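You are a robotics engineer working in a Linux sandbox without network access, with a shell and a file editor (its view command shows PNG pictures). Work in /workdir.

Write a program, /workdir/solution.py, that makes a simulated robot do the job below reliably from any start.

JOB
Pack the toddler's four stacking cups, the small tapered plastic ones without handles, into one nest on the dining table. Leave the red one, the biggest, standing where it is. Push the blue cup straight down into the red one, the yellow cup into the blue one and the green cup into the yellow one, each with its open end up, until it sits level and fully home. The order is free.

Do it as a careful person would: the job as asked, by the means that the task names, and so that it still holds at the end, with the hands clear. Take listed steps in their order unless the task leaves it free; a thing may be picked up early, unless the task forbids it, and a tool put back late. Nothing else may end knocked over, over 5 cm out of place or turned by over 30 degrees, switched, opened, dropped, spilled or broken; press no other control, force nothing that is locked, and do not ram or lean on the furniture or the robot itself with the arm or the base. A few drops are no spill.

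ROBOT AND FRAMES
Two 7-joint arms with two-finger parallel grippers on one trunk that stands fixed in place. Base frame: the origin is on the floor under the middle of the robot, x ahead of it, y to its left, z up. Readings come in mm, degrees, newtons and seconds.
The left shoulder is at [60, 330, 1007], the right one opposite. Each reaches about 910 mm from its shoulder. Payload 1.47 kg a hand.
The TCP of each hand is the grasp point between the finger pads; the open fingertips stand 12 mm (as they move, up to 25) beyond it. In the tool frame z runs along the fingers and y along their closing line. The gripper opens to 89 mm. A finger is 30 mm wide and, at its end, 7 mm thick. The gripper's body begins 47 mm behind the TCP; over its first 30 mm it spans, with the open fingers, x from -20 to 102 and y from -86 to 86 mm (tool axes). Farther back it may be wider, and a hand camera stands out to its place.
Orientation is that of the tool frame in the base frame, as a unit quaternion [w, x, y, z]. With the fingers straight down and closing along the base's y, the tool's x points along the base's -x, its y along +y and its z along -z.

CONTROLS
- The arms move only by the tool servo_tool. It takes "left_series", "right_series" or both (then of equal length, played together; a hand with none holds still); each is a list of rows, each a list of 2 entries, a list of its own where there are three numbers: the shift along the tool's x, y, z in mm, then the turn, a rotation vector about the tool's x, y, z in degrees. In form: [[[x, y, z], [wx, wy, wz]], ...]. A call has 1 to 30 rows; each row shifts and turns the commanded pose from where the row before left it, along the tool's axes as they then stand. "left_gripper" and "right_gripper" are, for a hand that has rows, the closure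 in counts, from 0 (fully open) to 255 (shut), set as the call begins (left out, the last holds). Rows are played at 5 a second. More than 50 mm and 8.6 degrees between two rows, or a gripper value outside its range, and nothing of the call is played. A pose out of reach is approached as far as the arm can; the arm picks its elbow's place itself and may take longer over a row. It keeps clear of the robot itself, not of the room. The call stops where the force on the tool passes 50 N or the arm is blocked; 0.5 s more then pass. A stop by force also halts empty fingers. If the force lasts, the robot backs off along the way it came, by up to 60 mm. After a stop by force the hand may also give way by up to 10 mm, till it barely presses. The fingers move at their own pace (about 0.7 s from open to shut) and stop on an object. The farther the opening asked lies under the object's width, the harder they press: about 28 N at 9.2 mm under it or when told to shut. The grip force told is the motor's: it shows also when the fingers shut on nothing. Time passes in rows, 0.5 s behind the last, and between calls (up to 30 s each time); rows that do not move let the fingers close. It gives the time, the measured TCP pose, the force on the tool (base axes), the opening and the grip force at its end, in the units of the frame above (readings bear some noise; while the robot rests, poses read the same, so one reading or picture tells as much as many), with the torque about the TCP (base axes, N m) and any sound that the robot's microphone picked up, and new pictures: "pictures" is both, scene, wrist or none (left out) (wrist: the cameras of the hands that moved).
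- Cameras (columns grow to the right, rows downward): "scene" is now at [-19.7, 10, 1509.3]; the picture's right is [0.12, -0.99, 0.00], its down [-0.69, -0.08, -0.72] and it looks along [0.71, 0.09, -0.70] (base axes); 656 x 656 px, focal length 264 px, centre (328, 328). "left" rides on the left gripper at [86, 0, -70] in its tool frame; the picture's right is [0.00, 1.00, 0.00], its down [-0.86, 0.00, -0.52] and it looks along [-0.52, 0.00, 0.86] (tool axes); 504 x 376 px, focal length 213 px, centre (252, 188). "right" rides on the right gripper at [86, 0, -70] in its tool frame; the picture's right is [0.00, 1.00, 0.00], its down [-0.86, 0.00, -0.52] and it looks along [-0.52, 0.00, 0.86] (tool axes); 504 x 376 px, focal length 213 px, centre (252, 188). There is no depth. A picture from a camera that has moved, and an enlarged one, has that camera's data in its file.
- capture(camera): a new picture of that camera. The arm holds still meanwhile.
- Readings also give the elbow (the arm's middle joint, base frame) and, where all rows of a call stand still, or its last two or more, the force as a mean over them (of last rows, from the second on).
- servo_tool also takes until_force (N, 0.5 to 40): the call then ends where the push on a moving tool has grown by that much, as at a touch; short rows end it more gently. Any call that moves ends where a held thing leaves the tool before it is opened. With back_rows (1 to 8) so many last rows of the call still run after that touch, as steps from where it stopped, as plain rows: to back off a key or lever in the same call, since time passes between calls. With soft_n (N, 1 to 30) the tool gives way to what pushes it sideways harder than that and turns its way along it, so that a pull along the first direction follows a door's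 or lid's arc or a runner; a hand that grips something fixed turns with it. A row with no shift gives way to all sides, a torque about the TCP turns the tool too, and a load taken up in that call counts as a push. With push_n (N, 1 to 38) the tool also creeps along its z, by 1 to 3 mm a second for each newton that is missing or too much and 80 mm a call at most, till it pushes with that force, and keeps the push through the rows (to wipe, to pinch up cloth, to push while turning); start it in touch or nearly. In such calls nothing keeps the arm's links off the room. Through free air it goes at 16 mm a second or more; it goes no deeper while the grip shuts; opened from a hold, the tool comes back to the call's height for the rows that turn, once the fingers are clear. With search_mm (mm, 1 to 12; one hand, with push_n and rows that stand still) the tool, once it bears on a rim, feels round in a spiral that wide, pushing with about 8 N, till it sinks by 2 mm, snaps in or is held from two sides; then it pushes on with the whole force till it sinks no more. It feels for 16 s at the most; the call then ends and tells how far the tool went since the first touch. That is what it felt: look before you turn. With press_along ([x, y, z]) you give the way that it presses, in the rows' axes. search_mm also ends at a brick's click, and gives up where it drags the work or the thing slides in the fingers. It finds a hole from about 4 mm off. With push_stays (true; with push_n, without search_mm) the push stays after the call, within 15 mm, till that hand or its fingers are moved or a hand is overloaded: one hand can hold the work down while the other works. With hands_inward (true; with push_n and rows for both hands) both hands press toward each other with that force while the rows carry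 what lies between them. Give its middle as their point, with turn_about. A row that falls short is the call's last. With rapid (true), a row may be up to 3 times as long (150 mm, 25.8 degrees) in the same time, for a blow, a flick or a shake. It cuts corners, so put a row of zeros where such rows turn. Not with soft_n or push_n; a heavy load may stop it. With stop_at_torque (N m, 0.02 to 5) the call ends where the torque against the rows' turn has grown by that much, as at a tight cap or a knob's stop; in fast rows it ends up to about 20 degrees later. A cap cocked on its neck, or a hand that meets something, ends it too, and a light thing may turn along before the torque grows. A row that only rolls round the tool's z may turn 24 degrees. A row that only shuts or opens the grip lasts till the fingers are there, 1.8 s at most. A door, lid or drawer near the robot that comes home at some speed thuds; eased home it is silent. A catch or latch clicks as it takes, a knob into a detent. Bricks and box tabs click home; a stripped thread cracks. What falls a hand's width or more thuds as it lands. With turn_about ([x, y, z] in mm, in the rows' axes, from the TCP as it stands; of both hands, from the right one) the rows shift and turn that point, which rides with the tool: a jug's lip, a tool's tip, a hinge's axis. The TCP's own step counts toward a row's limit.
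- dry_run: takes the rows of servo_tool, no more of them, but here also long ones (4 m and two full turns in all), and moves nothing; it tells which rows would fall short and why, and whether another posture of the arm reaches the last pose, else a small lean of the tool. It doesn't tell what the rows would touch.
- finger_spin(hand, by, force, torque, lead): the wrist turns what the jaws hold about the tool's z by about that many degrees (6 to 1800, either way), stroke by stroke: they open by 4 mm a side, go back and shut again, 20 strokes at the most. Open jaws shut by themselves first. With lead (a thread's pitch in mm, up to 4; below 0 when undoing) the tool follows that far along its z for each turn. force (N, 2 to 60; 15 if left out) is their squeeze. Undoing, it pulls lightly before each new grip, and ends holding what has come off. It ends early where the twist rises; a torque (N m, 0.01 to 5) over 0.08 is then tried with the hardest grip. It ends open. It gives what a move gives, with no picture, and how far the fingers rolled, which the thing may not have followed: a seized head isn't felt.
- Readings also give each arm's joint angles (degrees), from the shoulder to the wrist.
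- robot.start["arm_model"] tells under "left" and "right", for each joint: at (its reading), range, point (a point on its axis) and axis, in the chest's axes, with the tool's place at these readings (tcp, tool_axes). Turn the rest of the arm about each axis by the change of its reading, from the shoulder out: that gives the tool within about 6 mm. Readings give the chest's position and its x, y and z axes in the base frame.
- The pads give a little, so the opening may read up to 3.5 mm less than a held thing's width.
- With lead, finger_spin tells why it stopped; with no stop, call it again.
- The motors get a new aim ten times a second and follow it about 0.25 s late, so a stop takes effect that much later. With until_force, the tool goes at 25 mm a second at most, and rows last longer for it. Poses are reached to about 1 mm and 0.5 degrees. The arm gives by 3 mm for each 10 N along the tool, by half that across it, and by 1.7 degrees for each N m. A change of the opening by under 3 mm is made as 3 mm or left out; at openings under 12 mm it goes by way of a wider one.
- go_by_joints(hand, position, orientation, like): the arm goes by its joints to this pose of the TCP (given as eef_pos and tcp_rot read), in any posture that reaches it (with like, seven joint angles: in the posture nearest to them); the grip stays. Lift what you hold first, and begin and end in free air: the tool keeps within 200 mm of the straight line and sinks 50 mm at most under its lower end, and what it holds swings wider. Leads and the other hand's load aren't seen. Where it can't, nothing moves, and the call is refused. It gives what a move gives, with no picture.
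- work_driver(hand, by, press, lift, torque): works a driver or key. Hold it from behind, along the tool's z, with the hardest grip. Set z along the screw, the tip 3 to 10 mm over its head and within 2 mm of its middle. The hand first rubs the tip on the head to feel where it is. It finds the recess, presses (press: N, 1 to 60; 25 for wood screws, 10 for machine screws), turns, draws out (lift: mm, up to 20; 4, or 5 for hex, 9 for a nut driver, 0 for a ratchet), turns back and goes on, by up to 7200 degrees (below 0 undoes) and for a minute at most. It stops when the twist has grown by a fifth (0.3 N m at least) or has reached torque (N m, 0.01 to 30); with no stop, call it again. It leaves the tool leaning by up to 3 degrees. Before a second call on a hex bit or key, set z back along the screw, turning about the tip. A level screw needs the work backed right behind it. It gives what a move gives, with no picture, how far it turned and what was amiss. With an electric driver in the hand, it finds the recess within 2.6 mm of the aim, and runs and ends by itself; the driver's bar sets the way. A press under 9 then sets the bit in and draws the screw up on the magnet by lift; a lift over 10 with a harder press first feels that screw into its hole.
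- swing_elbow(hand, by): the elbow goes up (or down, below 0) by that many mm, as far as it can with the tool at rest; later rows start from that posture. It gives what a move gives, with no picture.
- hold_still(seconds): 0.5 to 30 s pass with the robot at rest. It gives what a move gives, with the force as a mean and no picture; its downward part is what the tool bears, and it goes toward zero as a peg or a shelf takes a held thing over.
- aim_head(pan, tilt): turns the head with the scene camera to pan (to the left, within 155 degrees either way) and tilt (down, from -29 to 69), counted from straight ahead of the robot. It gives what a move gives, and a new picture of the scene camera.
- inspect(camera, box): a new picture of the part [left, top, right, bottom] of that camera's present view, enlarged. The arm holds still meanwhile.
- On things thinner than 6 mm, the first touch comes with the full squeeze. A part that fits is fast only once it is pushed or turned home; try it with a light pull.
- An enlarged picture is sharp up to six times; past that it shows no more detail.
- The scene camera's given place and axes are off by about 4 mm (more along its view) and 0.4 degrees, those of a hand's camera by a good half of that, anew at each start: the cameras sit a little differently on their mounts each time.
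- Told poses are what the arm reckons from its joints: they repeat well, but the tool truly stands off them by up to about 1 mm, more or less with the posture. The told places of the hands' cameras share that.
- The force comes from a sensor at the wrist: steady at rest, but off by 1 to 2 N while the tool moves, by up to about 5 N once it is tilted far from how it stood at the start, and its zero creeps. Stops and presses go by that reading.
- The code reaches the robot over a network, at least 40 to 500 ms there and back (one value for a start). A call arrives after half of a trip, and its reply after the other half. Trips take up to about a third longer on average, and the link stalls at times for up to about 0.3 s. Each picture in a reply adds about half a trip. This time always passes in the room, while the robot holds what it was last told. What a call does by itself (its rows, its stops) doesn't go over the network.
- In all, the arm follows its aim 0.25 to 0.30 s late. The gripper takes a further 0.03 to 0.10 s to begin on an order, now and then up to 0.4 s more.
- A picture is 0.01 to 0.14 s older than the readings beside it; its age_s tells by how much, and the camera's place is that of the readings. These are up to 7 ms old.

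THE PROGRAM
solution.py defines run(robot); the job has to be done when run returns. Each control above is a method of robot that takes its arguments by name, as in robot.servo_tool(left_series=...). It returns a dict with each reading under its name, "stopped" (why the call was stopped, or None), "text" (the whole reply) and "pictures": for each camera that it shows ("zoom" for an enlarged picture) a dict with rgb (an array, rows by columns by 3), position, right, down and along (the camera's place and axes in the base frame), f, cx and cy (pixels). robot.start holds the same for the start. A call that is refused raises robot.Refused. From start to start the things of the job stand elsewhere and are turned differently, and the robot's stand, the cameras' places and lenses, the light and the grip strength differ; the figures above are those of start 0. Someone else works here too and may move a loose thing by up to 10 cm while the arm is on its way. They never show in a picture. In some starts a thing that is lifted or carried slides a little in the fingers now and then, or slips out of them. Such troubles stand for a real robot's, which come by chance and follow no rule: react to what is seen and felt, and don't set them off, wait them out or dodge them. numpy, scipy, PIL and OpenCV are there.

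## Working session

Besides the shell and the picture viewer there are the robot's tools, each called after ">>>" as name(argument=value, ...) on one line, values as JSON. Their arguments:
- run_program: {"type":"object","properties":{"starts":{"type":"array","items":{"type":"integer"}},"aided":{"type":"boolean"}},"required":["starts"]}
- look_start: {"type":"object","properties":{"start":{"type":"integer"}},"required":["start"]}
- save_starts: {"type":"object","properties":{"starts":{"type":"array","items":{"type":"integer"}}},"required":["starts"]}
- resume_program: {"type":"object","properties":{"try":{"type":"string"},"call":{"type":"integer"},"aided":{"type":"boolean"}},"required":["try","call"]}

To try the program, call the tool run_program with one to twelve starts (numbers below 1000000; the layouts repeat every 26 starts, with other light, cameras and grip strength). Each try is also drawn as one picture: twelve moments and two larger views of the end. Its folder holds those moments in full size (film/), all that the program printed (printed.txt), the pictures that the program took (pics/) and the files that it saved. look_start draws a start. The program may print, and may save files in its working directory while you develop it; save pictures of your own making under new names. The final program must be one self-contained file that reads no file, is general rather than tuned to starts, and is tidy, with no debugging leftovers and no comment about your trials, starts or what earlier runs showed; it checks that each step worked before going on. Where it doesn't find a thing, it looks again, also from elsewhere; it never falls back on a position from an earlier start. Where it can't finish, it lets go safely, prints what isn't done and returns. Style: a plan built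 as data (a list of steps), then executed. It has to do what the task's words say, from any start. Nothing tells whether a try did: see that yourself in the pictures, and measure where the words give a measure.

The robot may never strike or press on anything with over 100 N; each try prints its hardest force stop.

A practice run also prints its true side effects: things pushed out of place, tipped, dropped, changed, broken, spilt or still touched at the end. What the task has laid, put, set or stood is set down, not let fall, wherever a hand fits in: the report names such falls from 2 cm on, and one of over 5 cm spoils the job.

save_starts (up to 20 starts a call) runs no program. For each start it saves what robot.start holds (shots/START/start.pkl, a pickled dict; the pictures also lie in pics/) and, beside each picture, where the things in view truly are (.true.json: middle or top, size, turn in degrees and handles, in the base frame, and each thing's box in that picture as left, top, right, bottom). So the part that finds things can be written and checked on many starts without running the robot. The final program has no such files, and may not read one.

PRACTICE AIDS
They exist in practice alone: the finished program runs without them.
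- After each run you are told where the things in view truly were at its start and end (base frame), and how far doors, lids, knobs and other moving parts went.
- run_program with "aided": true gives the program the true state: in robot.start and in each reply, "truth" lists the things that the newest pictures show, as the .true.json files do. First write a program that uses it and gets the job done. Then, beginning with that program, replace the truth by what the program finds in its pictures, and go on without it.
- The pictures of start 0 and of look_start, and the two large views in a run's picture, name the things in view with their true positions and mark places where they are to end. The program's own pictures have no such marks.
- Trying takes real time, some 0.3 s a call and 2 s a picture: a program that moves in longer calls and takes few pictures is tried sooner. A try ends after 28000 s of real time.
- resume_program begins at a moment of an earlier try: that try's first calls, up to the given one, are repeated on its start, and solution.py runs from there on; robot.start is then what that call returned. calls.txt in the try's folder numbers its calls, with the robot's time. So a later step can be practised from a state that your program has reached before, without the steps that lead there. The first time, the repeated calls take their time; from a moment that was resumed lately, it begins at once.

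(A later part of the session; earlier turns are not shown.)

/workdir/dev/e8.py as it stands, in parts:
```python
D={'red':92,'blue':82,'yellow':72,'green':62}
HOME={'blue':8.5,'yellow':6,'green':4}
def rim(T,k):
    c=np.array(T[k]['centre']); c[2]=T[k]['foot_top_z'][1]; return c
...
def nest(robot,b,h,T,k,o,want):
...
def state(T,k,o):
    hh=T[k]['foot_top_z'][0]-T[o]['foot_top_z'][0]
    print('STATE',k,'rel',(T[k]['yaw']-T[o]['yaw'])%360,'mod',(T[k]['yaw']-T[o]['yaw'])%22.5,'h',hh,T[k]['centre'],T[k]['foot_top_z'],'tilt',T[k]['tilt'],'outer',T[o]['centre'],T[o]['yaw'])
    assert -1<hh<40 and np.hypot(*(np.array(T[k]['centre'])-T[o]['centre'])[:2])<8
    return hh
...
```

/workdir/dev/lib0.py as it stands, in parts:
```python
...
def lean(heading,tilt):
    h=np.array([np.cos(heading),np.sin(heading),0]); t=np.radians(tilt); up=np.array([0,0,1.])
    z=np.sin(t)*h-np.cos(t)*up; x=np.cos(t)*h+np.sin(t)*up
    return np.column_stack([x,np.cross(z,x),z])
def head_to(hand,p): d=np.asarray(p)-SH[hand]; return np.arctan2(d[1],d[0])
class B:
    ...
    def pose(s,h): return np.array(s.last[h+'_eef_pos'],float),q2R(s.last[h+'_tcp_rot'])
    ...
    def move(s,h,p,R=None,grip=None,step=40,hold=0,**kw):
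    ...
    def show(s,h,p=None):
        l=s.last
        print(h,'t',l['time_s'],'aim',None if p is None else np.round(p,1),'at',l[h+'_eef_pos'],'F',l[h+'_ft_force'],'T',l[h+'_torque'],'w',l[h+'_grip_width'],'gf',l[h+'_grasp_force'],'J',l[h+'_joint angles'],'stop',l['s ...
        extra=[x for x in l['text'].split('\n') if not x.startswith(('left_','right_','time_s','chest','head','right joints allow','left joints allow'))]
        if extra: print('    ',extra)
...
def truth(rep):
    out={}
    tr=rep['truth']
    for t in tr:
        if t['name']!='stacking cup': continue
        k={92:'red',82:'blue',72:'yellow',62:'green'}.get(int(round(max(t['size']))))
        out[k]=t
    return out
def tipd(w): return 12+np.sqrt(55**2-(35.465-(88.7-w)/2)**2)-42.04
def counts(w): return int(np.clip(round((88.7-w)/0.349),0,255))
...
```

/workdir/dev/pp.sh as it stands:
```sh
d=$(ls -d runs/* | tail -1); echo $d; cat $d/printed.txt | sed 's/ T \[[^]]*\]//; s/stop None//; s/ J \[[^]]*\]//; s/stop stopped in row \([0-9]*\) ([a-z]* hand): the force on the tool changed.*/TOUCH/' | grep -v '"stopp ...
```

>>> run_program(starts=[9], aided=true)

```text
start 9: the program ran to its end; ended at 81 s after 42 calls; force stops 0; side effects: none; picture: runs/021_start9/film.png
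truly, at the start (base frame, mm): stacking cup middle [762.0, -39.0, 775.0], turned -19.0 degrees; stacking cup middle [616.0, 155.0, 778.0], turned -82.0 degrees; stacking cup middle [762.0, 226.0, 772.0], turned -127.0 degrees; stacking cup middle [552.0, -22.0, 769.0], turned -94.0 degrees
truly, at the end (base frame, mm): stacking cup middle [617.0, 157.0, 784.0], turned -3.0 degrees; stacking cup middle [617.0, 157.0, 778.0], turned -83.0 degrees; stacking cup middle [617.0, 157.0, 787.0], turned -128.0 degrees; stacking cup middle [617.0, 157.0, 788.0], turned -72.0 degrees
truly, parts that move: lunch box lid turns from 0 (shut) to 130 (open) degrees: -0 at the start, -0 to -0 on the way, -0 at the end
5, 20.8, 4.1, 107.5, -1.7, 42.0, -1.3] stop None
STATE yellow rel 235.0 mod 10.0 h 6.0 [617.0, 157.0, 787.0] [765.0, 809.0] tilt 0 outer [617.0, 157.0, 784.0] -3.0
tilt 10
left t 60.5 aim [553.5 -23.  920.8] at [554.1, -21.1, 919.6] F [-0.1, 0.0, -0.3] T [-0.01, -0.03, 0.0] w 78.4 gf 0.1 J [25.4, 21.6, 11.4, 100.1, -5.6, 48.7, 3.3] stop None
left t 62.9 aim [553.5 -23.  840.8] at [553.7, -23.2, 840.7] F [0.1, 0.2, 0.0] T [-0.04, -0.01, -0.02] w 88.4 gf 0.1 J [26.3, 28.1, 10.3, 104.3, -7.7, 38.1, 5.0] stop None
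left t 65.3 aim [553.5 -23.  800.8] at [553.5, -23.1, 800.7] F [0.2, 0.2, 0.1] T [-0.04, 0.02, 0.0] w 88.4 gf 0.0 J [26.8, 32.1, 9.5, 105.3, -8.8, 33.1, 5.8] stop None
left t 67.4 aim [553.5 -23.  800.8] at [553.7, -23.0, 801.8] F [0.1, -0.2, 2.6] T [0.03, -0.05, 0.0] w 59.9 gf 27.2 J [26.9, 32.0, 9.4, 105.3, -8.9, 33.1, 5.9] stop None
left t 69.3 aim [553.5 -23.  880.8] at [553.7, -23.1, 881.3] F [-0.1, 0.2, -0.1] T [-0.04, -0.03, -0.01] w 59.9 gf 27.1 J [25.7, 24.5, 11.1, 102.4, -6.7, 43.4, 4.3] stop None
left t 72.3 aim [618.7 156.5 901.8] at [618.4, 155.7, 901.9] F [0.1, 0.2, 0.0] T [-0.05, 0.0, -0.01] w 58.5 gf 16.8 J [13.5, 18.8, 4.3, 106.8, -2.0, 44.6, 1.5] stop None
left t 73.5 aim [618.8 156.7 901.8] at [618.6, 155.8, 902.1] F [0.0, -0.1, 0.1] T [0.0, -0.02, -0.01] w 58.5 gf 17.4 J [15.6, 18.8, 2.4, 106.6, -3.3, 44.8, 11.8] stop None
left t 75.8 aim [618.8 156.7 846.8] at [618.6, 156.4, 847.7] F [0.2, 0.1, 0.0] T [-0.03, 0.02, -0.02] w 58.5 gf 17.0 J [15.6, 23.4, 2.2, 109.6, -3.9, 37.2, 12.2] stop None
left t 78.4 aim [618.8 156.7 821.8] at [618.9, 156.3, 832.8] F [0.4, 0.0, 0.7] T [-0.02, 0.03, -0.02] w 58.5 gf 17.2 J [15.7, 25.0, 2.1, 110.0, -4.1, 35.3, 12.5] stop stopped in row 10 (left hand): the force on the tool changed by as much as was asked; the commanded pose now lies on the row's line, as far along as the tool got
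     ["stopped in row 10 (left hand): the force on the tool changed by as much as was asked; the commanded pose now lies on the row's line, as far along as the tool got"]
left t 80.1 aim [618.9 156.3 833.8] at [618.9, 156.2, 833.8] F [0.3, 0.1, 0.2] T [-0.03, 0.03, -0.01] w 68.5 gf 0.0 J [15.8, 24.9, 1.9, 109.9, -4.2, 35.4, 13.0] stop None
left t 81.2 aim [618.9 156.3 882.8] at [618.2, 156.9, 881.9] F [0.3, 0.3, 0.1] T [-0.05, 0.02, -0.02] w 68.5 gf 0.0 J [15.6, 20.3, 2.3, 108.0, -3.6, 42.1, 12.4] stop None
STATE green rel 56.0 mod 11.0 h 5.0 [617.0, 157.0, 788.0] [770.0, 807.0] tilt 0 outer [617.0, 157.0, 787.0] -128.0
```

```bash
cd /workdir && sh dev/pp.sh | head -90
```

```text
runs/021_start9
tilt 23
left t 3.5 aim [763.  -39.5 927.6] at [762.9, -40.6, 928.3] F [-0.3, -0.3, 0.7] w 88.8 gf 0.0 
left t 5.2 aim [763.  -39.5 847.6] at [763.2, -39.2, 847.6] F [0.0, 0.1, 0.4] w 88.8 gf 0.0 
left t 7.5 aim [763.  -39.5 807.6] at [762.7, -39.4, 807.6] F [0.0, 0.1, 0.5] w 88.8 gf 0.1 
left t 9.4 aim [763.  -39.5 807.6] at [762.7, -39.5, 807.9] F [0.0, 0.1, 0.6] w 80.7 gf 27.9 
left t 10.7 aim [763.  -39.5 887.6] at [763.1, -39.0, 887.3] F [-0.5, 0.1, -0.2] w 80.7 gf 28.2 
left t 13.6 aim [617.  154.7 893.6] at [617.2, 154.5, 893.7] F [0.2, 0.3, 0.1] w 80.7 gf 26.9 
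left t 15.3 aim [617.  154.6 893.6] at [617.3, 154.6, 893.2] F [0.0, 0.2, 0.0] w 80.7 gf 27.1 
left t 16.8 aim [617.  154.6 838.6] at [617.3, 154.6, 838.3] F [-0.1, 0.2, 0.1] w 80.7 gf 27.4 
left t 19.1 aim [617.  154.6 813.6] at [617.1, 154.3, 825.9] F [0.4, 0.3, 0.5] w 80.7 gf 27.5 TOUCH
left t 20.9 aim [617.1 154.3 826.9] at [616.7, 155.3, 826.9] F [0.1, 0.2, 0.3] w 88.4 gf 0.1 
left t 22.1 aim [617.1 154.3 875.9] at [615.9, 155.5, 875.6] F [0.2, 0.3, 0.4] w 88.4 gf 0.0 
STATE blue rel 68.0 mod 0.5 h 16.0 [616.0, 155.0, 791.0] [766.0, 816.0] tilt 1 outer [616.0, 155.0, 778.0] -82.0
left t 23.7 aim [622.7 152.9 848.9] at [622.1, 153.7, 849.1] F [0.2, 0.6, 0.5] w 88.4 gf 0.0 
left t 26.0 aim [620.9 153.4 827.8] at [620.9, 154.2, 827.4] F [0.2, 0.3, 0.6] w 88.4 gf 0.2 
left t 27.9 aim [620.9 153.4 827.8] at [620.8, 154.0, 827.7] F [0.2, 0.4, 0.7] w 81.8 gf 27.6 
left t 28.8 aim [620.9 153.4 836.8] at [620.3, 154.3, 836.6] F [0.2, 0.3, 0.2] w 81.8 gf 28.4 
STATE blue rel 68.0 mod 0.5 h 25.0 [616.0, 156.0, 800.0] [775.0, 825.0] tilt 1 outer [616.0, 156.0, 778.0] -82.0
left t 31.4 aim [620.9 153.4 836.8] at [620.4, 154.3, 836.6] F [0.2, 0.2, 0.2] w 81.8 gf 26.9 
STATE blue rel 68.0 mod 0.5 h 25.0 [616.0, 156.0, 800.0] [775.0, 825.0] tilt 1 outer [616.0, 156.0, 778.0] -82.0
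left t 32.8 aim [621.1 154.4 836.8] at [620.6, 154.6, 836.9] F [0.2, 0.5, 0.2] w 81.8 gf 27.7 
left t 34.5 aim [621.1 154.4 827.8] at [621.5, 155.2, 827.7] F [0.3, 0.5, 0.4] w 81.8 gf 27.8 
left t 36.4 aim [621.1 154.4 827.8] at [621.5, 155.4, 827.5] F [0.4, 0.6, 0.6] w 88.8 gf 0.2 
left t 38.0 aim [621.1 154.4 857.8] at [621.6, 154.2, 857.6] F [0.3, 0.6, 0.5] w 88.8 gf 0.0 
STATE blue rel 80.0 mod 12.5 h 9.0 [617.0, 156.0, 784.0] [759.0, 809.0] tilt 0 outer [617.0, 156.0, 778.0] -82.0
tilt 10
left t 40.4 aim [764.2 225.7 924.4] at [764.3, 225.6, 924.3] F [0.1, 0.2, 0.0] w 88.8 gf 0.0 
left t 42.1 aim [764.2 225.7 844.4] at [764.3, 224.6, 844.4] F [0.1, 0.3, 0.1] w 88.8 gf 0.1 
left t 44.5 aim [764.2 225.7 804.4] at [764.7, 224.6, 804.1] F [0.1, 0.3, 0.1] w 88.8 gf 0.0 
left t 46.8 aim [764.2 225.7 804.4] at [764.8, 224.5, 804.4] F [0.2, 0.3, 0.1] w 68.8 gf 16.4 
left t 47.9 aim [764.2 225.7 884.4] at [764.0, 225.2, 884.7] F [0.2, 0.2, -0.6] w 68.8 gf 16.8 
left t 50.4 aim [619.1 155.3 899.4] at [619.5, 154.5, 899.4] F [0.2, 0.2, -0.2] w 68.8 gf 16.5 
left t 51.4 aim [619.1 155.3 899.4] at [619.6, 154.6, 899.4] F [0.2, 0.3, -0.2] w 68.8 gf 16.5 
left t 52.9 aim [619.1 155.3 844.4] at [619.7, 155.1, 845.0] F [0.1, 0.4, 0.2] w 68.8 gf 17.2 
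left t 55.5 aim [619.1 155.3 819.4] at [620.2, 154.9, 830.0] F [0.1, -0.1, 0.5] w 68.8 gf 16.6 TOUCH
left t 57.2 aim [620.2 154.9 831. ] at [620.0, 154.9, 830.8] F [0.1, 0.2, 0.2] w 78.4 gf 0.1 
left t 58.5 aim [620.2 154.9 880. ] at [620.0, 155.3, 880.5] F [0.1, 0.2, 0.1] w 78.4 gf 0.1 
STATE yellow rel 235.0 mod 10.0 h 6.0 [617.0, 157.0, 787.0] [765.0, 809.0] tilt 0 outer [617.0, 157.0, 784.0] -3.0
tilt 10
left t 60.5 aim [553.5 -23.  920.8] at [554.1, -21.1, 919.6] F [-0.1, 0.0, -0.3] w 78.4 gf 0.1 
left t 62.9 aim [553.5 -23.  840.8] at [553.7, -23.2, 840.7] F [0.1, 0.2, 0.0] w 88.4 gf 0.1 
left t 65.3 aim [553.5 -23.  800.8] at [553.5, -23.1, 800.7] F [0.2, 0.2, 0.1] w 88.4 gf 0.0 
left t 67.4 aim [553.5 -23.  800.8] at [553.7, -23.0, 801.8] F [0.1, -0.2, 2.6] w 59.9 gf 27.2 
left t 69.3 aim [553.5 -23.  880.8] at [553.7, -23.1, 881.3] F [-0.1, 0.2, -0.1] w 59.9 gf 27.1 
left t 72.3 aim [618.7 156.5 901.8] at [618.4, 155.7, 901.9] F [0.1, 0.2, 0.0] w 58.5 gf 16.8 
left t 73.5 aim [618.8 156.7 901.8] at [618.6, 155.8, 902.1] F [0.0, -0.1, 0.1] w 58.5 gf 17.4 
left t 75.8 aim [618.8 156.7 846.8] at [618.6, 156.4, 847.7] F [0.2, 0.1, 0.0] w 58.5 gf 17.0 
left t 78.4 aim [618.8 156.7 821.8] at [618.9, 156.3, 832.8] F [0.4, 0.0, 0.7] w 58.5 gf 17.2 TOUCH
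left t 80.1 aim [618.9 156.3 833.8] at [618.9, 156.2, 833.8] F [0.3, 0.1, 0.2] w 68.5 gf 0.0 
left t 81.2 aim [618.9 156.3 882.8] at [618.2, 156.9, 881.9] F [0.3, 0.3, 0.1] w 68.5 gf 0.0 
STATE green rel 56.0 mod 11.0 h 5.0 [617.0, 157.0, 788.0] [770.0, 807.0] tilt 0 outer [617.0, 157.0, 787.0] -128.0
```

```bash
cd /workdir && cat runs/014_start9/solution.py; for r in 014 015 016; do tail -2 runs/${r}_start9/calls.txt; cat runs/${r}_start9/printed.txt | head; done; grep -n "TRUE\|STATE\|rel" runs/010_start9/printed.txt | tail -40 | cut -c1-200; tail -5 runs/010_start9/calls.txt; ls runs/010_start9
```

```text
def run(robot):
    robot.hold_still(seconds=1)
96 132.3 s capture
97 134.1 s hold_still
192 261.1 s capture
193 262.9 s hold_still
288 401.8 s capture
289 403.6 s hold_still
24:blue rel 80.0 mod 12.5 h 9.0 [597.0, 161.0, 784.0] [759.0, 808.0] tilt 0 outer [597.0, 161.0, 778.0] -95.0
25:blue rel 80.0 mod 12.5 h 9.0 [593.0, 162.0, 784.0] [759.0, 808.0] tilt 0 outer [593.0, 162.0, 778.0] -96.0
26:blue rel 80.0 mod 12.5 h 9.0 [589.0, 163.0, 784.0] [759.0, 808.0] tilt 0 outer [589.0, 163.0, 778.0] -98.0
27:blue rel 80.0 mod 12.5 h 9.0 [587.0, 164.0, 784.0] [759.0, 808.0] tilt 0 outer [587.0, 164.0, 778.0] -98.0
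28:blue rel 80.0 mod 12.5 h 9.0 [585.0, 165.0, 784.0] [759.0, 808.0] tilt 0 outer [585.0, 165.0, 778.0] -99.0
29:blue rel 80.0 mod 12.5 h 9.0 [583.0, 165.0, 784.0] [759.0, 808.0] tilt 0 outer [583.0, 165.0, 778.0] -99.0
30:blue rel 79.0 mod 11.5 h 9.0 [581.0, 166.0, 784.0] [759.0, 808.0] tilt 0 outer [581.0, 166.0, 778.0] -98.0
31:blue rel 80.0 mod 12.5 h 9.0 [579.0, 167.0, 784.0] [759.0, 808.0] tilt 0 outer [579.0, 167.0, 778.0] -99.0
48:yellow rel 251.0 mod 3.5 h 12.0 [575.0, 168.0, 793.0] [771.0, 816.0] tilt 0 outer [575.0, 168.0, 784.0] -20.0
49:yellow rel 254.0 mod 6.5 h 11.0 [575.0, 168.0, 792.0] [770.0, 814.0] tilt 0 outer [575.0, 168.0, 784.0] -20.0
50:yellow rel 260.0 mod 12.5 h 6.0 [575.0, 168.0, 787.0] [765.0, 809.0] tilt 0 outer [575.0, 168.0, 784.0] -21.0
51:yellow rel 260.0 mod 12.5 h 6.0 [574.0, 168.0, 787.0] [765.0, 809.0] tilt 0 outer [574.0, 168.0, 784.0] -22.0
52:yellow rel 260.0 mod 12.5 h 6.0 [573.0, 168.0, 787.0] [765.0, 809.0] tilt 0 outer [573.0, 168.0, 784.0] -24.0
53:yellow rel 260.0 mod 12.5 h 6.0 [573.0, 167.0, 787.0] [765.0, 809.0] tilt 0 outer [573.0, 167.0, 784.0] -25.0
54:yellow rel 260.0 mod 12.5 h 6.0 [573.0, 166.0, 787.0] [765.0, 809.0] tilt 0 outer [573.0, 166.0, 784.0] -26.0
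55:yellow rel 260.0 mod 12.5 h 6.0 [573.0, 165.0, 787.0] [765.0, 809.0] tilt 0 outer [573.0, 165.0, 784.0] -26.0
56:yellow rel 260.0 mod 12.5 h 6.0 [573.0, 165.0, 787.0] [765.0, 809.0] tilt 0 outer [573.0, 165.0, 784.0] -27.0
57:yellow rel 260.0 mod 12.5 h 6.0 [573.0, 165.0, 787.0] [765.0, 809.0] tilt 0 outer [573.0, 165.0, 784.0] -28.0
58:yellow rel 260.0 mod 12.5 h 6.0 [573.0, 165.0, 787.0] [765.0, 809.0] tilt 0 outer [573.0, 165.0, 784.0] -29.0
59:yellow rel 260.0 mod 12.5 h 6.0 [573.0, 164.0, 787.0] [765.0, 809.0] tilt 0 outer [573.0, 164.0, 784.0] -29.0
60:yellow rel 260.0 mod 12.5 h 6.0 [572.0, 164.0, 787.0] [765.0, 809.0] tilt 0 outer [572.0, 164.0, 784.0] -30.0
61:yellow rel 260.0 mod 12.5 h 6.0 [572.0, 163.0, 787.0] [765.0, 809.0] tilt 0 outer [572.0, 163.0, 784.0] -30.0
62:yellow rel 260.0 mod 12.5 h 6.0 [572.0, 162.0, 787.0] [765.0, 809.0] tilt 0 outer [572.0, 162.0, 784.0] -30.0
63:yellow rel 260.0 mod 12.5 h 6.0 [572.0, 161.0, 787.0] [765.0, 809.0] tilt 0 outer [572.0, 161.0, 784.0] -30.0
80:green rel 43.0 mod 20.5 h 6.0 [571.0, 160.0, 792.0] [771.0, 813.0] tilt 3 outer [571.0, 161.0, 787.0] -130.0
81:green rel 48.0 mod 3.0 h 7.0 [572.0, 162.0, 791.0] [772.0, 811.0] tilt 2 outer [572.0, 162.0, 787.0] -130.0
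82:green rel 51.0 mod 6.0 h 7.0 [572.0, 163.0, 791.0] [772.0, 810.0] tilt 0 outer [572.0, 163.0, 787.0] -130.0
83:green rel 56.0 mod 11.0 h 5.0 [572.0, 163.0, 788.0] [770.0, 807.0] tilt 0 outer [572.0, 163.0, 787.0] -131.0
84:green rel 55.0 mod 10.0 h 4.0 [572.0, 163.0, 788.0] [769.0, 807.0] tilt 0 outer [572.0, 163.0, 787.0] -131.0
85:green rel 55.0 mod 10.0 h 4.0 [571.0, 164.0, 788.0] [769.0, 807.0] tilt 0 outer [571.0, 164.0, 786.0] -131.0
86:green rel 55.0 mod 10.0 h 4.0 [571.0, 165.0, 788.0] [769.0, 807.0] tilt 0 outer [571.0, 165.0, 787.0] -132.0
87:green rel 54.0 mod 9.0 h 4.0 [571.0, 166.0, 788.0] [769.0, 807.0] tilt 0 outer [571.0, 166.0, 787.0] -132.0
88:green rel 55.0 mod 10.0 h 4.0 [571.0, 167.0, 788.0] [769.0, 807.0] tilt 0 outer [571.0, 167.0, 787.0] -133.0
89:green rel 55.0 mod 10.0 h 4.0 [570.0, 168.0, 788.0] [769.0, 807.0] tilt 0 outer [570.0, 168.0, 787.0] -134.0
90:green rel 55.0 mod 10.0 h 4.0 [569.0, 169.0, 788.0] [769.0, 807.0] tilt 0 outer [569.0, 169.0, 787.0] -135.0
91:green rel 55.0 mod 10.0 h 4.0 [569.0, 169.0, 788.0] [769.0, 807.0] tilt 0 outer [569.0, 169.0, 787.0] -135.0
92:green rel 55.0 mod 10.0 h 4.0 [569.0, 169.0, 788.0] [769.0, 807.0] tilt 0 outer [569.0, 169.0, 787.0] -135.0
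93:green rel 55.0 mod 10.0 h 4.0 [569.0, 169.0, 788.0] [769.0, 807.0] tilt 0 outer [569.0, 169.0, 787.0] -135.0
94:green rel 55.0 mod 10.0 h 4.0 [569.0, 169.0, 788.0] [769.0, 807.0] tilt 0 outer [569.0, 169.0, 787.0] -136.0
95:green rel 55.0 mod 10.0 h 4.0 [568.0, 169.0, 788.0] [769.0, 807.0] tilt 0 outer [568.0, 169.0, 787.0] -136.0
284 386.6 s servo_tool
285 387.5 s servo_tool
286 389.0 s servo_tool
287 390.4 s servo_tool
288 390.6 s capture
calls.txt
film
film.png
pics
printed.txt
solution.py
```

```bash
cd /workdir && sed -n 1,200p runs/010_start9/solution.py | tail -75; grep -c . runs/010_start9/printed.txt; grep -n "heard" runs/*/printed.txt | cut -c1-150
```

```text
def truth(rep):
    out={}
    tr=rep['truth']
    for t in tr:
        if t['name']!='stacking cup': continue
        k={92:'red',82:'blue',72:'yellow',62:'green'}.get(int(round(max(t['size']))))
        out[k]=t
    return out
def tipd(w): return 12+np.sqrt(55**2-(35.465-(88.7-w)/2)**2)-42.04
def counts(w): return int(np.clip(round((88.7-w)/0.349),0,255))
def tr(robot,b,names=('red','blue','yellow','green')):
    r=robot.capture(camera='scene'); T=truth(r)
    for k in names:
        if k in T: print('    TRUE',k,T[k]['centre'],'tilt',T[k]['tilt'],T[k]['foot_top_z'])
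    return T
def wrist_dist(h,p,R):
    z=R[:,2]; d=p-247*z-SH[h]; a=d@z; r=np.linalg.norm(d-a*z)
    return np.hypot(a,r-76)
def pick_tilt(h,pts,off,lo=10,lim=636):
    best=None
    for t in range(lo,66):
        w=max(wrist_dist(h,p-lean(head_to(h,p),t)@off,lean(head_to(h,p),t)) for p in pts)
        if w<lim: return t
        if best is None or w<best[0]: best=(w,t)
    return best[1]
D={'red':92,'blue':82,'yellow':72,'green':62}
def nest(robot,b,h,T,k,o):
    c=np.array(T[k]['centre']); c[2]=T[k]['foot_top_z'][1]
    r=np.array(T[o]['centre']); r[2]=T[o]['foot_top_z'][1]
    off=np.array([-4,0,tipd(D[k])-10])
    tilt=pick_tilt(h,[c,c+[0,0,80],r,r+[0,0,80]],off); print('tilt',tilt)
    R=lean(head_to(h,c),tilt); p=c-R@off
    b.joints(h,p+[0,0,120],R)
    for i in range(2):
        b.move(h,p+[0,0,40],R,grip=0,pictures='wrist')
        T.update(truth(b.last)); c[:2]=T[k]['centre'][:2]; p=c-R@off
    b.move(h,p+[0,0,30],R,grip=0)
    b.move(h,p,R,step=10,until_force=6)
    b.move(h,p,R,grip=counts(D[k]-9),hold=4)
    b.move(h,p+[0,0,90],R)
    R=lean(head_to(h,r),tilt); p=r-R@off
    b.move(h,p+[0,0,80],R)
    b.move(h,p+[0,0,30],R,step=15)
    b.move(h,p+[0,0,0],R,step=3,until_force=3)
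    p,_=b.pose(h)
    b.move(h,p+[0,0,1],R,grip=counts(D[k]+6),hold=4)
    b.move(h,p+[0,0,70],R)
def scan(robot,b,h,k,o,n=16,da=3):
    w=D[k]-17
    T=truth(robot.capture(camera=h))
    c=np.array(T[k]['centre']); c[2]=T[k]['foot_top_z'][1]
    hd=head_to(h,c); R=lean(hd,0)
    b.move(h,c+[0,0,tipd(40)+40],R,grip=counts(w-25))
    show=b.show; b.show=lambda *a:None
    for i in range(n):
        print(k,'rel',(T[k]['yaw']-T[o]['yaw'])%360,'mod',(T[k]['yaw']-T[o]['yaw'])%22.5,'h',T[k]['foot_top_z'][0]-T[o]['foot_top_z'][0],T[k]['centre'],T[k]['foot_top_z'],'tilt',T[k]['tilt'],'outer',T[o]['centre'],T[o]['yaw'])
        c=np.array(T[k]['centre']); c[2]=T[k]['foot_top_z'][1]
        p=c+[0,0,tipd(40)-18]
        b.move(h,p,R,step=20)
        b.move(h,p,R,grip=counts(w),hold=2)
        q=p+[0,0,max(3,T[o]['foot_top_z'][0]+14-T[k]['foot_top_z'][0])]
        R2=lean(hd+np.radians(da),0)
        b.move(h,q,R,step=4)
        b.move(h,q,R2)
        b.move(h,q,R2,grip=counts(w-25),hold=2,pictures='wrist')
        T=truth(b.last)
    b.show=show
    b.move(h,q+[0,0,100],R)
def run(robot):
    b=B(robot); h='left'
    T=truth(robot.start)
    for k,o in (('blue','red'),('yellow','blue'),('green','yellow')):
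        nest(robot,b,h,T,k,o)
        scan(robot,b,h,k,o)
        T.update(truth(robot.capture(camera=h)))
96
runs/020_start9/printed.txt:38:     ['heard: thud']
```

```bash
cd /workdir && cat > dev/e9.py <<'EOF'
def run(robot):
    robot.start=robot.hold_still(seconds=0.5)
    b=B(robot); h='left'
    T=truth(robot.capture(camera=h))
    for k in T: print(k,T[k]['centre'],T[k]['foot_top_z'],T[k]['yaw'])
    r=np.array(T['green']['centre']); r[2]=T['green']['foot_top_z'][1]
    R=b.cmd[h][1]; p=r-R@np.array([0,0,tipd(0)])
    b.move(h,b.cmd[h][0]+[0,0,50],R)
    b.move(h,p+[0,0,30],R,grip=255,hold=3)
    if F:
        b.move(h,p+[0,0,-20],R,step=15,until_force=3)
        b.move(h,p+[0,0,-45],R,step=1,until_force=1.5)
        if F>2:
            b.last=robot.servo_tool(**{h+'_series':[[[0,0,0],[0,0,0]]]*15},push_n=F); b.show(h)
        b.cmd[h]=b.pose(h)
    b.move(h,p+[0,0,60],R,pictures='wrist')
    T=truth(b.last)
    for k in T: print(k,T[k]['centre'],T[k]['foot_top_z'],T[k]['yaw'])
EOF
(cat dev/lib0.py dev/e9.py; echo "F=0") > solution.py
```

```text
(no output)
```

>>> resume_program(try="010_start9", call=288, aided=true)

```text
start 9: the program ran to its end; ended at 407 s after 5 calls; force stops 0; side effects: toycup was pushed out of place; picture: runs/022_start9/film.png
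truly, at the start (base frame, mm): stacking cup middle [762.0, -39.0, 775.0], turned -19.0 degrees; stacking cup middle [616.0, 155.0, 778.0], turned -82.0 degrees; stacking cup middle [762.0, 226.0, 772.0], turned -127.0 degrees; stacking cup middle [552.0, -22.0, 769.0], turned -94.0 degrees
truly, at the end (base frame, mm): stacking cup middle [567.0, 169.0, 784.0], turned -18.0 degrees; stacking cup middle [567.0, 169.0, 778.0], turned -98.0 degrees; stacking cup middle [567.0, 169.0, 786.0], turned -118.0 degrees; stacking cup middle [567.0, 169.0, 788.0], turned -63.0 degrees
blue [567.0, 169.0, 784.0] [759.0, 808.0] -18.0
red [567.0, 169.0, 778.0] [750.0, 806.0] -98.0
yellow [567.0, 169.0, 786.0] [765.0, 808.0] -118.0
green [567.0, 169.0, 788.0] [769.0, 807.0] -63.0
left t 404.4 aim [566.9 169.4 971.7] at [567.0, 170.0, 971.4] F [0.0, 0.2, -0.3] T [-0.04, -0.01, 0.01] w 20.0 gf 0.0 J [11.9, 11.6, 6.1, 102.0, -1.3, 66.3, 0.2] stop None
left t 406.3 aim [567.  169.  861.2] at [567.1, 169.6, 860.5] F [-0.1, 0.1, 0.1] T [-0.02, -0.02, 0.0] w 0.0 gf 22.7 J [12.1, 18.6, 5.9, 111.5, -2.4, 49.9, 1.0] stop None
left t 407.2 aim [567.  169.  891.2] at [567.0, 169.4, 891.2] F [-0.3, 0.1, 0.1] T [-0.02, -0.04, 0.01] w 0.0 gf 22.4 J [12.0, 16.1, 6.1, 109.6, -2.1, 54.2, 0.8] stop None
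blue [567.0, 169.0, 784.0] [759.0, 808.0] -18.0
red [567.0, 169.0, 778.0] [750.0, 806.0] -98.0
yellow [567.0, 169.0, 786.0] [765.0, 808.0] -118.0
green [567.0, 169.0, 788.0] [769.0, 807.0] -63.0
```

```bash
cd /workdir && cat > dev/e9.py <<'EOF'
def run(robot):
    robot.start=robot.hold_still(seconds=0.5)
    b=B(robot); h='left'
    T=truth(robot.capture(camera=h))
    for k in T: print(k,T[k]['centre'],T[k]['foot_top_z'],T[k]['yaw'])
    r=np.array(T['green']['centre']); r[2]=T['green']['foot_top_z'][1]
    R=lean(head_to(h,r),0); p=r-R@np.array([0,0,tipd(0)])
    if F:
        b.move(h,p+[0,0,50],R,grip=255,hold=3)
        b.move(h,p+[0,0,-20],R,step=15,until_force=3)
        b.move(h,p+[0,0,-45],R,step=1,until_force=1.5)
        if F>2:
            b.last=robot.servo_tool(**{h+'_series':[[[0,0,0],[0,0,0]]]*15},push_n=F); b.show(h)
        b.cmd[h]=b.pose(h)
        b.move(h,p+[0,0,50],R)
    b.move(h,p+[0,0,200],R,pictures='wrist',hold=10)
    T=truth(b.last)
    for k in T: print(k,T[k]['centre'],T[k]['foot_top_z'],T[k]['yaw'])
EOF
(cat dev/lib0.py dev/e9.py; echo "F=0") > solution.py
```

```text
(no output)
```

>>> resume_program(try="021_start9", call=42, aided=true)

```text
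start 9: the program ran to its end; ended at 86 s after 3 calls; force stops 0; side effects: none; picture: runs/023_start9/film.png
truly, at the start (base frame, mm): stacking cup middle [762.0, -39.0, 775.0], turned -19.0 degrees; stacking cup middle [616.0, 155.0, 778.0], turned -82.0 degrees; stacking cup middle [762.0, 226.0, 772.0], turned -127.0 degrees; stacking cup middle [552.0, -22.0, 769.0], turned -94.0 degrees
truly, at the end (base frame, mm): stacking cup middle [617.0, 157.0, 784.0], turned -3.0 degrees; stacking cup middle [617.0, 157.0, 778.0], turned -83.0 degrees; stacking cup middle [617.0, 157.0, 787.0], turned -128.0 degrees; stacking cup middle [617.0, 157.0, 788.0], turned -72.0 degrees
truly, parts that move: lunch box lid turns from 0 (shut) to 130 (open) degrees: -0 at the start, -0 to -0 on the way, -0 at the end
blue [617.0, 157.0, 784.0] [759.0, 808.0] -3.0
red [617.0, 157.0, 778.0] [750.0, 806.0] -83.0
yellow [617.0, 157.0, 787.0] [765.0, 809.0] -128.0
green [617.0, 157.0, 788.0] [770.0, 807.0] -72.0
left t 86.2 aim [ 617.   157.  1031.2] at [616.9, 156.6, 1031.1] F [0.0, 0.2, 0.0] T [-0.04, 0.0, 0.0] w 68.5 gf 0.1 J [14.1, 21.4, 4.4, 78.6, -2.0, 79.9, 1.2] stop None
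blue [617.0, 157.0, 784.0] [759.0, 808.0] -3.0
red [617.0, 157.0, 778.0] [750.0, 806.0] -83.0
yellow [617.0, 157.0, 787.0] [765.0, 809.0] -128.0
green [617.0, 157.0, 788.0] [770.0, 807.0] -72.0
```

```bash
cd /workdir && (cat dev/lib0.py dev/e9.py; echo "F=1") > solution.py
```

```text
(no output)
```

>>> resume_program(try="021_start9", call=42, aided=true)

```text
start 9: the program ran to its end; ended at 97 s after 7 calls; force stops 0; side effects: none; picture: runs/024_start9/film.png
truly, at the start (base frame, mm): stacking cup middle [762.0, -39.0, 775.0], turned -19.0 degrees; stacking cup middle [616.0, 155.0, 778.0], turned -82.0 degrees; stacking cup middle [762.0, 226.0, 772.0], turned -127.0 degrees; stacking cup middle [552.0, -22.0, 769.0], turned -94.0 degrees
truly, at the end (base frame, mm): stacking cup middle [617.0, 157.0, 784.0], turned -3.0 degrees; stacking cup middle [617.0, 157.0, 778.0], turned -83.0 degrees; stacking cup middle [617.0, 157.0, 787.0], turned -128.0 degrees; stacking cup middle [617.0, 157.0, 788.0], turned -72.0 degrees
blue [617.0, 157.0, 784.0] [759.0, 808.0] -3.0
red [617.0, 157.0, 778.0] [750.0, 806.0] -83.0
yellow [617.0, 157.0, 787.0] [765.0, 809.0] -128.0
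green [617.0, 157.0, 788.0] [770.0, 807.0] -72.0
left t 84.4 aim [617.  157.  881.2] at [617.2, 156.9, 880.8] F [0.1, 0.3, -0.1] T [-0.05, 0.01, 0.01] w 0.0 gf 22.3 J [13.6, 26.1, 4.4, 96.7, -2.5, 56.9, 1.6] stop None
left t 87.9 aim [617.  157.  811.2] at [618.0, 156.9, 810.6] F [0.0, 0.1, -0.1] T [-0.03, 0.0, 0.0] w 0.0 gf 22.9 J [13.8, 32.1, 4.1, 99.8, -3.2, 47.9, 2.0] stop None
left t 91.6 aim [617.  157.  786.2] at [618.3, 157.7, 797.8] F [0.1, 0.2, 0.0] T [-0.04, 0.0, 0.01] w 0.0 gf 22.8 J [13.7, 33.3, 4.0, 100.2, -3.3, 46.3, 2.0] stop stopped in row 15 (left hand): the force on the tool changed by as much as was asked; the commanded pose now lies on the row's line, as far along as the tool got
     ["stopped in row 15 (left hand): the force on the tool changed by as much as was asked; the commanded pose now lies on the row's line, as far along as the tool got"]
left t 92.9 aim [617.  157.  881.2] at [615.9, 156.2, 880.7] F [0.1, 0.3, -0.4] T [-0.04, 0.01, -0.01] w 0.0 gf 22.9 J [13.6, 26.1, 4.5, 96.7, -2.6, 57.2, 1.8] stop None
left t 96.4 aim [ 617.   157.  1031.2] at [616.8, 155.9, 1031.6] F [-0.1, 0.2, -0.1] T [-0.04, -0.02, 0.0] w 0.0 gf 22.5 J [13.7, 21.9, 4.9, 77.9, -2.1, 80.5, 1.3] stop None
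blue [617.0, 157.0, 784.0] [759.0, 808.0] -3.0
red [617.0, 157.0, 778.0] [750.0, 806.0] -83.0
yellow [617.0, 157.0, 787.0] [765.0, 808.0] -128.0
green [617.0, 157.0, 788.0] [769.0, 807.0] -72.0
```

```bash
cd /workdir && (cat dev/lib0.py dev/e9.py; echo "F=30") > solution.py
```

```text
(no output)
```

>>> resume_program(try="021_start9", call=42, aided=true)

```text
start 9: the program crashed; ended at 97 s after 7 calls; force stops 0; side effects: none; picture: runs/025_start9/film.png
truly, at the start (base frame, mm): stacking cup middle [762.0, -39.0, 775.0], turned -19.0 degrees; stacking cup middle [616.0, 155.0, 778.0], turned -82.0 degrees; stacking cup middle [762.0, 226.0, 772.0], turned -127.0 degrees; stacking cup middle [552.0, -22.0, 769.0], turned -94.0 degrees
truly, at the end (base frame, mm): stacking cup middle [622.0, 155.0, 783.0], turned -3.0 degrees; stacking cup middle [622.0, 155.0, 778.0], turned -83.0 degrees; stacking cup middle [622.0, 155.0, 786.0], turned -128.0 degrees; stacking cup middle [622.0, 155.0, 787.0], turned -73.0 degrees
blue [617.0, 157.0, 784.0] [759.0, 808.0] -3.0
red [617.0, 157.0, 778.0] [750.0, 806.0] -83.0
yellow [617.0, 157.0, 787.0] [765.0, 809.0] -128.0
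green [617.0, 157.0, 788.0] [770.0, 807.0] -72.0
left t 84.4 aim [617.  157.  881.2] at [617.2, 156.9, 880.8] F [0.1, 0.3, -0.1] T [-0.05, 0.01, 0.01] w 0.0 gf 22.3 J [13.6, 26.1, 4.4, 96.7, -2.5, 56.9, 1.6] stop None
left t 87.9 aim [617.  157.  811.2] at [618.0, 156.9, 810.6] F [0.0, 0.1, -0.1] T [-0.03, 0.0, 0.0] w 0.0 gf 22.9 J [13.8, 32.1, 4.1, 99.8, -3.2, 47.9, 2.0] stop None
left t 91.6 aim [617.  157.  786.2] at [618.3, 157.7, 797.8] F [0.1, 0.2, 0.0] T [-0.04, 0.0, 0.01] w 0.0 gf 22.8 J [13.7, 33.3, 4.0, 100.2, -3.3, 46.3, 2.0] stop stopped in row 15 (left hand): the force on the tool changed by as much as was asked; the commanded pose now lies on the row's line, as far along as the tool got
     ["stopped in row 15 (left hand): the force on the tool changed by as much as was asked; the commanded pose now lies on the row's line, as far along as the tool got"]
left t 95.3 aim None at [622.7, 156.0, 796.7] F [-7.8, 3.1, 29.5] T [0.16, 0.56, 0.0] w 0.0 gf 21.5 J [13.8, 34.3, 4.0, 98.9, -3.4, 46.3, 2.1] stop None
left t 96.6 aim [617.  157.  881.2] at [612.7, 158.4, 860.3] F [0.3, 0.3, -0.4] T [-0.04, 0.05, 0.01] w 0.0 gf 23.2 J [13.4, 27.3, 4.5, 98.3, -2.5, 54.9, 1.6] stop None
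Traceback (most recent call last):
  File "solution.py", line 89, in run
    b.move(h,p+[0,0,50],R)
    ~~~~~~^^^^^^^^^^^^^^^^
  File "solution.py", line 36, in move
    assert s.last['stopped'] or np.linalg.norm(s.pose(h)[0]-p)<s.tol
           ^^^^^^^^^^^^^^^^^^^^^^^^^^^^^^^^^^^^^^^^^^^^^^^^^^^^^^^^^
AssertionError
```

```bash
cd /workdir && cat > dev/e10.py <<'EOF'
def scan(robot,b,h,T,k,o,n=9,da=3):
    w=D[k]-17
    c=rim(T,k)
    hd=head_to(h,c); R=lean(hd,0)
    b.move(h,c+[0,0,tipd(40)+40],R,grip=counts(w-25))
    show=b.show; b.show=lambda *a:None
    q=b.cmd[h][0]
    for i in range(n):
        hh=state(T,k,o)
        if hh<HOME[k]+1.1 and abs((T[k]['yaw']-T[o]['yaw'])%22.5-11.25)<2: break
        c=rim(T,k)
        p=c+[0,0,tipd(40)-18]
        b.move(h,p,R,step=20,until_force=5)
        b.move(h,p,R,grip=counts(w),hold=2)
        q=p+[0,0,3]
        R2=lean(hd+np.radians(da*np.sign(11.25-(T[k]['yaw']-T[o]['yaw'])%22.5)),0)
        b.move(h,q,R,step=4)
        b.move(h,q,R2)
        b.move(h,q,R2,grip=counts(w-25),hold=2,pictures='wrist')
        T.update(truth(b.last))
    b.show=show
    b.move(h,q+[0,0,100],R)
def run(robot):
    b=B(robot); h='left'
    T=truth(robot.start)
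    for k,o in (('blue','red'),('yellow','blue'),('green','yellow')):
        nest(robot,b,h,T,k,o,4)
        scan(robot,b,h,T,k,o)
EOF
(cat dev/lib0.py dev/e8.py dev/e10.py) > solution.py
```

```text
(no output)
```

>>> run_program(starts=[9], aided=true)

```text
start 9: the program ran to its end; ended at 75 s after 44 calls; force stops 0; side effects: none; picture: runs/026_start9/film.png
truly, at the start (base frame, mm): stacking cup middle [762.0, -39.0, 775.0], turned -19.0 degrees; stacking cup middle [616.0, 155.0, 778.0], turned -82.0 degrees; stacking cup middle [762.0, 226.0, 772.0], turned -127.0 degrees; stacking cup middle [552.0, -22.0, 769.0], turned -94.0 degrees
truly, at the end (base frame, mm): stacking cup middle [615.0, 155.0, 784.0], turned -3.0 degrees; stacking cup middle [615.0, 155.0, 778.0], turned -83.0 degrees; stacking cup middle [615.0, 155.0, 787.0], turned -128.0 degrees; stacking cup middle [615.0, 155.0, 788.0], turned -73.0 degrees
truly, parts that move: lunch box lid turns from 0 (shut) to 130 (open) degrees: -0 at the start, -0 to -0 on the way, -0 at the end
0.1 J [33.1, 27.5, 2.8, 104.7, -2.2, 37.6, 1.5] stop None
left t 58.6 aim [553.5 -23.  800.8] at [553.3, -23.1, 801.4] F [0.0, 0.1, 0.0] T [-0.02, -0.02, -0.01] w 88.8 gf 0.1 J [33.2, 31.6, 2.6, 105.5, -2.6, 32.7, 1.8] stop None
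left t 61.1 aim [553.5 -23.  800.8] at [553.4, -23.1, 800.7] F [0.1, 0.2, 0.2] T [-0.04, 0.0, -0.01] w 59.9 gf 26.8 J [33.2, 31.7, 2.6, 105.5, -2.6, 32.6, 1.8] stop None
left t 62.4 aim [553.5 -23.  880.8] at [553.5, -23.0, 882.0] F [0.2, 0.0, 0.0] T [-0.02, 0.01, -0.01] w 59.9 gf 27.3 J [32.6, 24.1, 3.3, 102.4, -2.1, 43.5, 1.4] stop None
left t 64.1 aim [616.7 154.5 901.8] at [616.3, 154.2, 901.9] F [-0.2, -0.1, 0.3] T [0.0, -0.03, -0.01] w 59.9 gf 26.5 J [20.5, 18.4, -3.3, 107.4, 1.8, 44.2, -1.4] stop None
left t 65.1 aim [616.7 154.4 901.8] at [617.2, 154.1, 901.8] F [0.0, 0.1, 0.0] T [-0.03, -0.01, -0.01] w 59.9 gf 27.3 J [19.9, 18.5, -2.8, 107.2, 2.1, 44.2, -4.3] stop None
left t 66.6 aim [616.7 154.4 846.8] at [616.8, 154.5, 847.0] F [0.1, 0.1, 0.1] T [-0.02, 0.02, -0.02] w 59.9 gf 26.9 J [19.6, 23.2, -2.4, 110.2, 2.5, 36.5, -4.7] stop None
left t 69.2 aim [616.7 154.4 821.8] at [617.0, 154.4, 832.3] F [0.4, 0.1, 0.6] T [-0.04, 0.01, -0.02] w 59.9 gf 28.0 J [19.5, 24.7, -2.2, 110.7, 2.6, 34.5, -4.8] stop stopped in row 10 (left hand): the force on the tool changed by as much as was asked; the commanded pose now lies on the row's line, as far along as the tool got
     ["stopped in row 10 (left hand): the force on the tool changed by as much as was asked; the commanded pose now lies on the row's line, as far along as the tool got"]
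left t 70.9 aim [617.  154.4 833.3] at [617.0, 154.1, 833.4] F [0.1, 0.2, 0.2] T [-0.04, 0.0, -0.02] w 68.8 gf 0.1 J [19.6, 24.7, -2.3, 110.4, 2.3, 35.0, -4.7] stop None
left t 72.0 aim [617.  154.4 882.3] at [616.5, 154.2, 881.8] F [0.1, 0.1, -0.3] T [-0.03, -0.01, -0.02] w 68.8 gf 0.0 J [19.7, 20.1, -2.4, 108.3, 1.7, 41.7, -4.4] stop None
STATE green rel 55.0 mod 10.0 h 5.0 [615.0, 155.0, 788.0] [770.0, 807.0] tilt 0 outer [615.0, 155.0, 787.0] -128.0
left t 73.2 aim [615.  155.  870.8] at [614.7, 153.9, 871.1] F [-0.1, -0.1, 0.2] T [0.01, -0.02, 0.0] w 20.4 gf 0.2 J [20.3, 26.8, -3.0, 97.3, 1.3, 56.0, -0.6] stop None
STATE green rel 55.0 mod 10.0 h 5.0 [615.0, 155.0, 788.0] [770.0, 807.0] tilt 0 outer [615.0, 155.0, 787.0] -128.0
left t 74.5 aim [615.  155.  970.8] at [615.3, 154.6, 970.4] F [0.1, 0.1, -0.2] T [-0.01, 0.01, 0.0] w 20.4 gf 0.1 J [20.0, 21.8, -2.9, 87.8, 0.8, 70.3, -0.4] stop None
```

```bash
cd /workdir && sh dev/pp.sh | grep -v "^left t" | head -60
```

```text
runs/026_start9
tilt 23
STATE blue rel 73.0 mod 5.5 h 14.0 [616.0, 155.0, 789.0] [764.0, 814.0] tilt 0 outer [616.0, 155.0, 778.0] -82.0
STATE blue rel 73.0 mod 5.5 h 14.0 [616.0, 155.0, 789.0] [764.0, 814.0] tilt 0 outer [616.0, 155.0, 778.0] -82.0
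STATE blue rel 80.0 mod 12.5 h 9.0 [615.0, 155.0, 784.0] [759.0, 808.0] tilt 0 outer [615.0, 155.0, 778.0] -84.0
tilt 10
STATE yellow rel 235.0 mod 10.0 h 6.0 [615.0, 155.0, 787.0] [765.0, 809.0] tilt 0 outer [615.0, 155.0, 784.0] -3.0
STATE yellow rel 235.0 mod 10.0 h 6.0 [615.0, 155.0, 787.0] [765.0, 809.0] tilt 0 outer [615.0, 155.0, 784.0] -3.0
tilt 10
STATE green rel 55.0 mod 10.0 h 5.0 [615.0, 155.0, 788.0] [770.0, 807.0] tilt 0 outer [615.0, 155.0, 787.0] -128.0
STATE green rel 55.0 mod 10.0 h 5.0 [615.0, 155.0, 788.0] [770.0, 807.0] tilt 0 outer [615.0, 155.0, 787.0] -128.0
```

```bash
cd /workdir && cat > dev/e11.py <<'EOF'
def allst(T):
    print('   ',[(k,T[k]['centre'],T[k]['yaw']) for k in T])
def run(robot):
    robot.start=robot.hold_still(seconds=0.5)
    b=B(robot); h='left'
    T=truth(robot.capture(camera=h)); allst(T)
    k,o='green','yellow'; w=D[k]-17
    c=rim(T,k); hd=head_to(h,c); R=lean(hd,0); p=c+[0,0,tipd(40)-20]
    b.move(h,p+[0,0,40],R,grip=counts(w-25))
    b.move(h,p,R,step=20,until_force=5)
    b.move(h,p,R,grip=counts(w+4),hold=3)
    b.move(h,p+[0,0,10],R,step=4,pictures='wrist'); T.update(truth(b.last)); allst(T)
    b.move(h,p+[0,0,10],R,hold=15,pictures='wrist'); T.update(truth(b.last)); allst(T)
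    R2=lean(hd+np.radians(-7),0)
    b.move(h,p+[0,0,10],R2,pictures='wrist'); T.update(truth(b.last)); allst(T)
    b.move(h,p+[0,0,3],R2,step=2,pictures='wrist'); T.update(truth(b.last)); allst(T)
    b.move(h,p+[0,0,3],R2,grip=counts(w-25),hold=2,pictures='wrist'); T.update(truth(b.last)); allst(T)
    scan(robot,b,h,T,k,o)
EOF
(cat dev/lib0.py dev/e8.py dev/e10.py dev/e11.py) > solution.py
```

```text
(no output)
```

>>> resume_program(try="026_start9", call=44, aided=true)

```text
start 9: the program crashed; ended at 92 s after 10 calls; force stops 0; side effects: toycup is still touched; picture: runs/027_start9/film.png
truly, at the start (base frame, mm): stacking cup middle [762.0, -39.0, 775.0], turned -19.0 degrees; stacking cup middle [616.0, 155.0, 778.0], turned -82.0 degrees; stacking cup middle [762.0, 226.0, 772.0], turned -127.0 degrees; stacking cup middle [552.0, -22.0, 769.0], turned -94.0 degrees
truly, at the end (base frame, mm): stacking cup middle [616.0, 154.0, 783.0], turned -14.0 degrees; stacking cup middle [616.0, 154.0, 778.0], turned -94.0 degrees; stacking cup middle [616.0, 154.0, 786.0], turned -139.0 degrees; stacking cup middle [616.0, 154.0, 787.0], turned -84.0 degrees; salt shaker middle [1050.0, 50.0, 794.0], turned -90.0 degrees
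truly, parts that move: lunch box lid turns from 0 (shut) to 130 (open) degrees: -0 at the start, -0 to -0 on the way, -0 at the end
.  155.  810.8] at [614.7, 154.6, 811.5] F [0.2, -0.1, 2.5] T [-0.02, -0.03, 0.0] w 19.6 gf 0.1 J [19.1, 31.7, -1.9, 100.0, 1.5, 48.2, -1.4] stop None
left t 81.7 aim [615.  155.  810.8] at [614.1, 154.4, 810.6] F [-0.3, 0.3, 0.0] T [-0.05, 0.01, 0.0] w 49.6 gf 0.2 J [19.2, 31.7, -1.9, 100.3, 1.6, 48.0, -1.4] stop None
left t 83.1 aim [615.  155.  820.8] at [614.3, 154.6, 820.9] F [-0.2, 0.2, 1.9] T [-0.01, -0.01, -0.03] w 50.3 gf 0.1 J [19.2, 30.7, -1.9, 100.0, 1.5, 49.2, -1.4] stop None
    [('blue', [614.0, 155.0, 784.0], -8.0), ('red', [614.0, 155.0, 778.0], -88.0), ('yellow', [614.0, 155.0, 786.0], -133.0), ('green', [614.0, 155.0, 788.0], -78.0)]
left t 87.1 aim [615.  155.  820.8] at [614.3, 154.6, 820.9] F [0.4, 0.1, 2.6] T [-0.01, 0.0, -0.01] w 50.3 gf 0.0 J [19.2, 30.7, -1.9, 100.0, 1.5, 49.2, -1.4] stop None
    [('blue', [614.0, 155.0, 784.0], -8.0), ('red', [614.0, 155.0, 778.0], -88.0), ('yellow', [614.0, 155.0, 786.0], -133.0), ('green', [614.0, 155.0, 788.0], -78.0)]
left t 88.1 aim [615.  155.  820.8] at [614.1, 154.6, 820.6] F [-0.1, 0.3, 2.8] T [0.0, 0.0, 0.01] w 50.3 gf 0.0 J [18.1, 30.7, -0.7, 100.0, 0.6, 49.2, -7.4] stop None
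    [('blue', [614.0, 155.0, 784.0], -14.0), ('red', [614.0, 155.0, 778.0], -94.0), ('yellow', [614.0, 155.0, 786.0], -139.0), ('green', [614.0, 155.0, 788.0], -84.0)]
left t 90.2 aim [615.  155.  813.8] at [616.5, 154.0, 820.9] F [-1.9, 0.9, 11.8] T [-0.04, 0.01, 0.02] w 48.1 gf 0.8 J [18.1, 31.0, -0.7, 99.6, 0.5, 49.0, -7.5] stop None
    [('blue', [616.0, 155.0, 783.0], -14.0), ('red', [616.0, 155.0, 778.0], -94.0), ('yellow', [616.0, 155.0, 786.0], -139.0), ('green', [616.0, 155.0, 787.0], -84.0)]
left t 92.2 aim [615.  155.  813.8] at [618.0, 155.3, 823.1] F [-0.8, 2.2, 14.0] T [0.32, -0.11, 0.03] w 20.4 gf 1.0 J [18.4, 30.8, -1.0, 99.5, 0.0, 49.1, -7.2] stop None
Traceback (most recent call last):
  File "solution.py", line 194, in run
    b.move(h,p+[0,0,3],R2,grip=counts(w-25),hold=2,pictures='wrist'); T.update(truth(b.last)); allst(T)
    ~~~~~~^^^^^^^^^^^^^^^^^^^^^^^^^^^^^^^^^^^^^^^^^^^^^^^^^^^^^^^^^^
  File "solution.py", line 36, in move
    assert s.last['stopped'] or np.linalg.norm(s.pose(h)[0]-p)<s.tol
           ^^^^^^^^^^^^^^^^^^^^^^^^^^^^^^^^^^^^^^^^^^^^^^^^^^^^^^^^^
AssertionError
```

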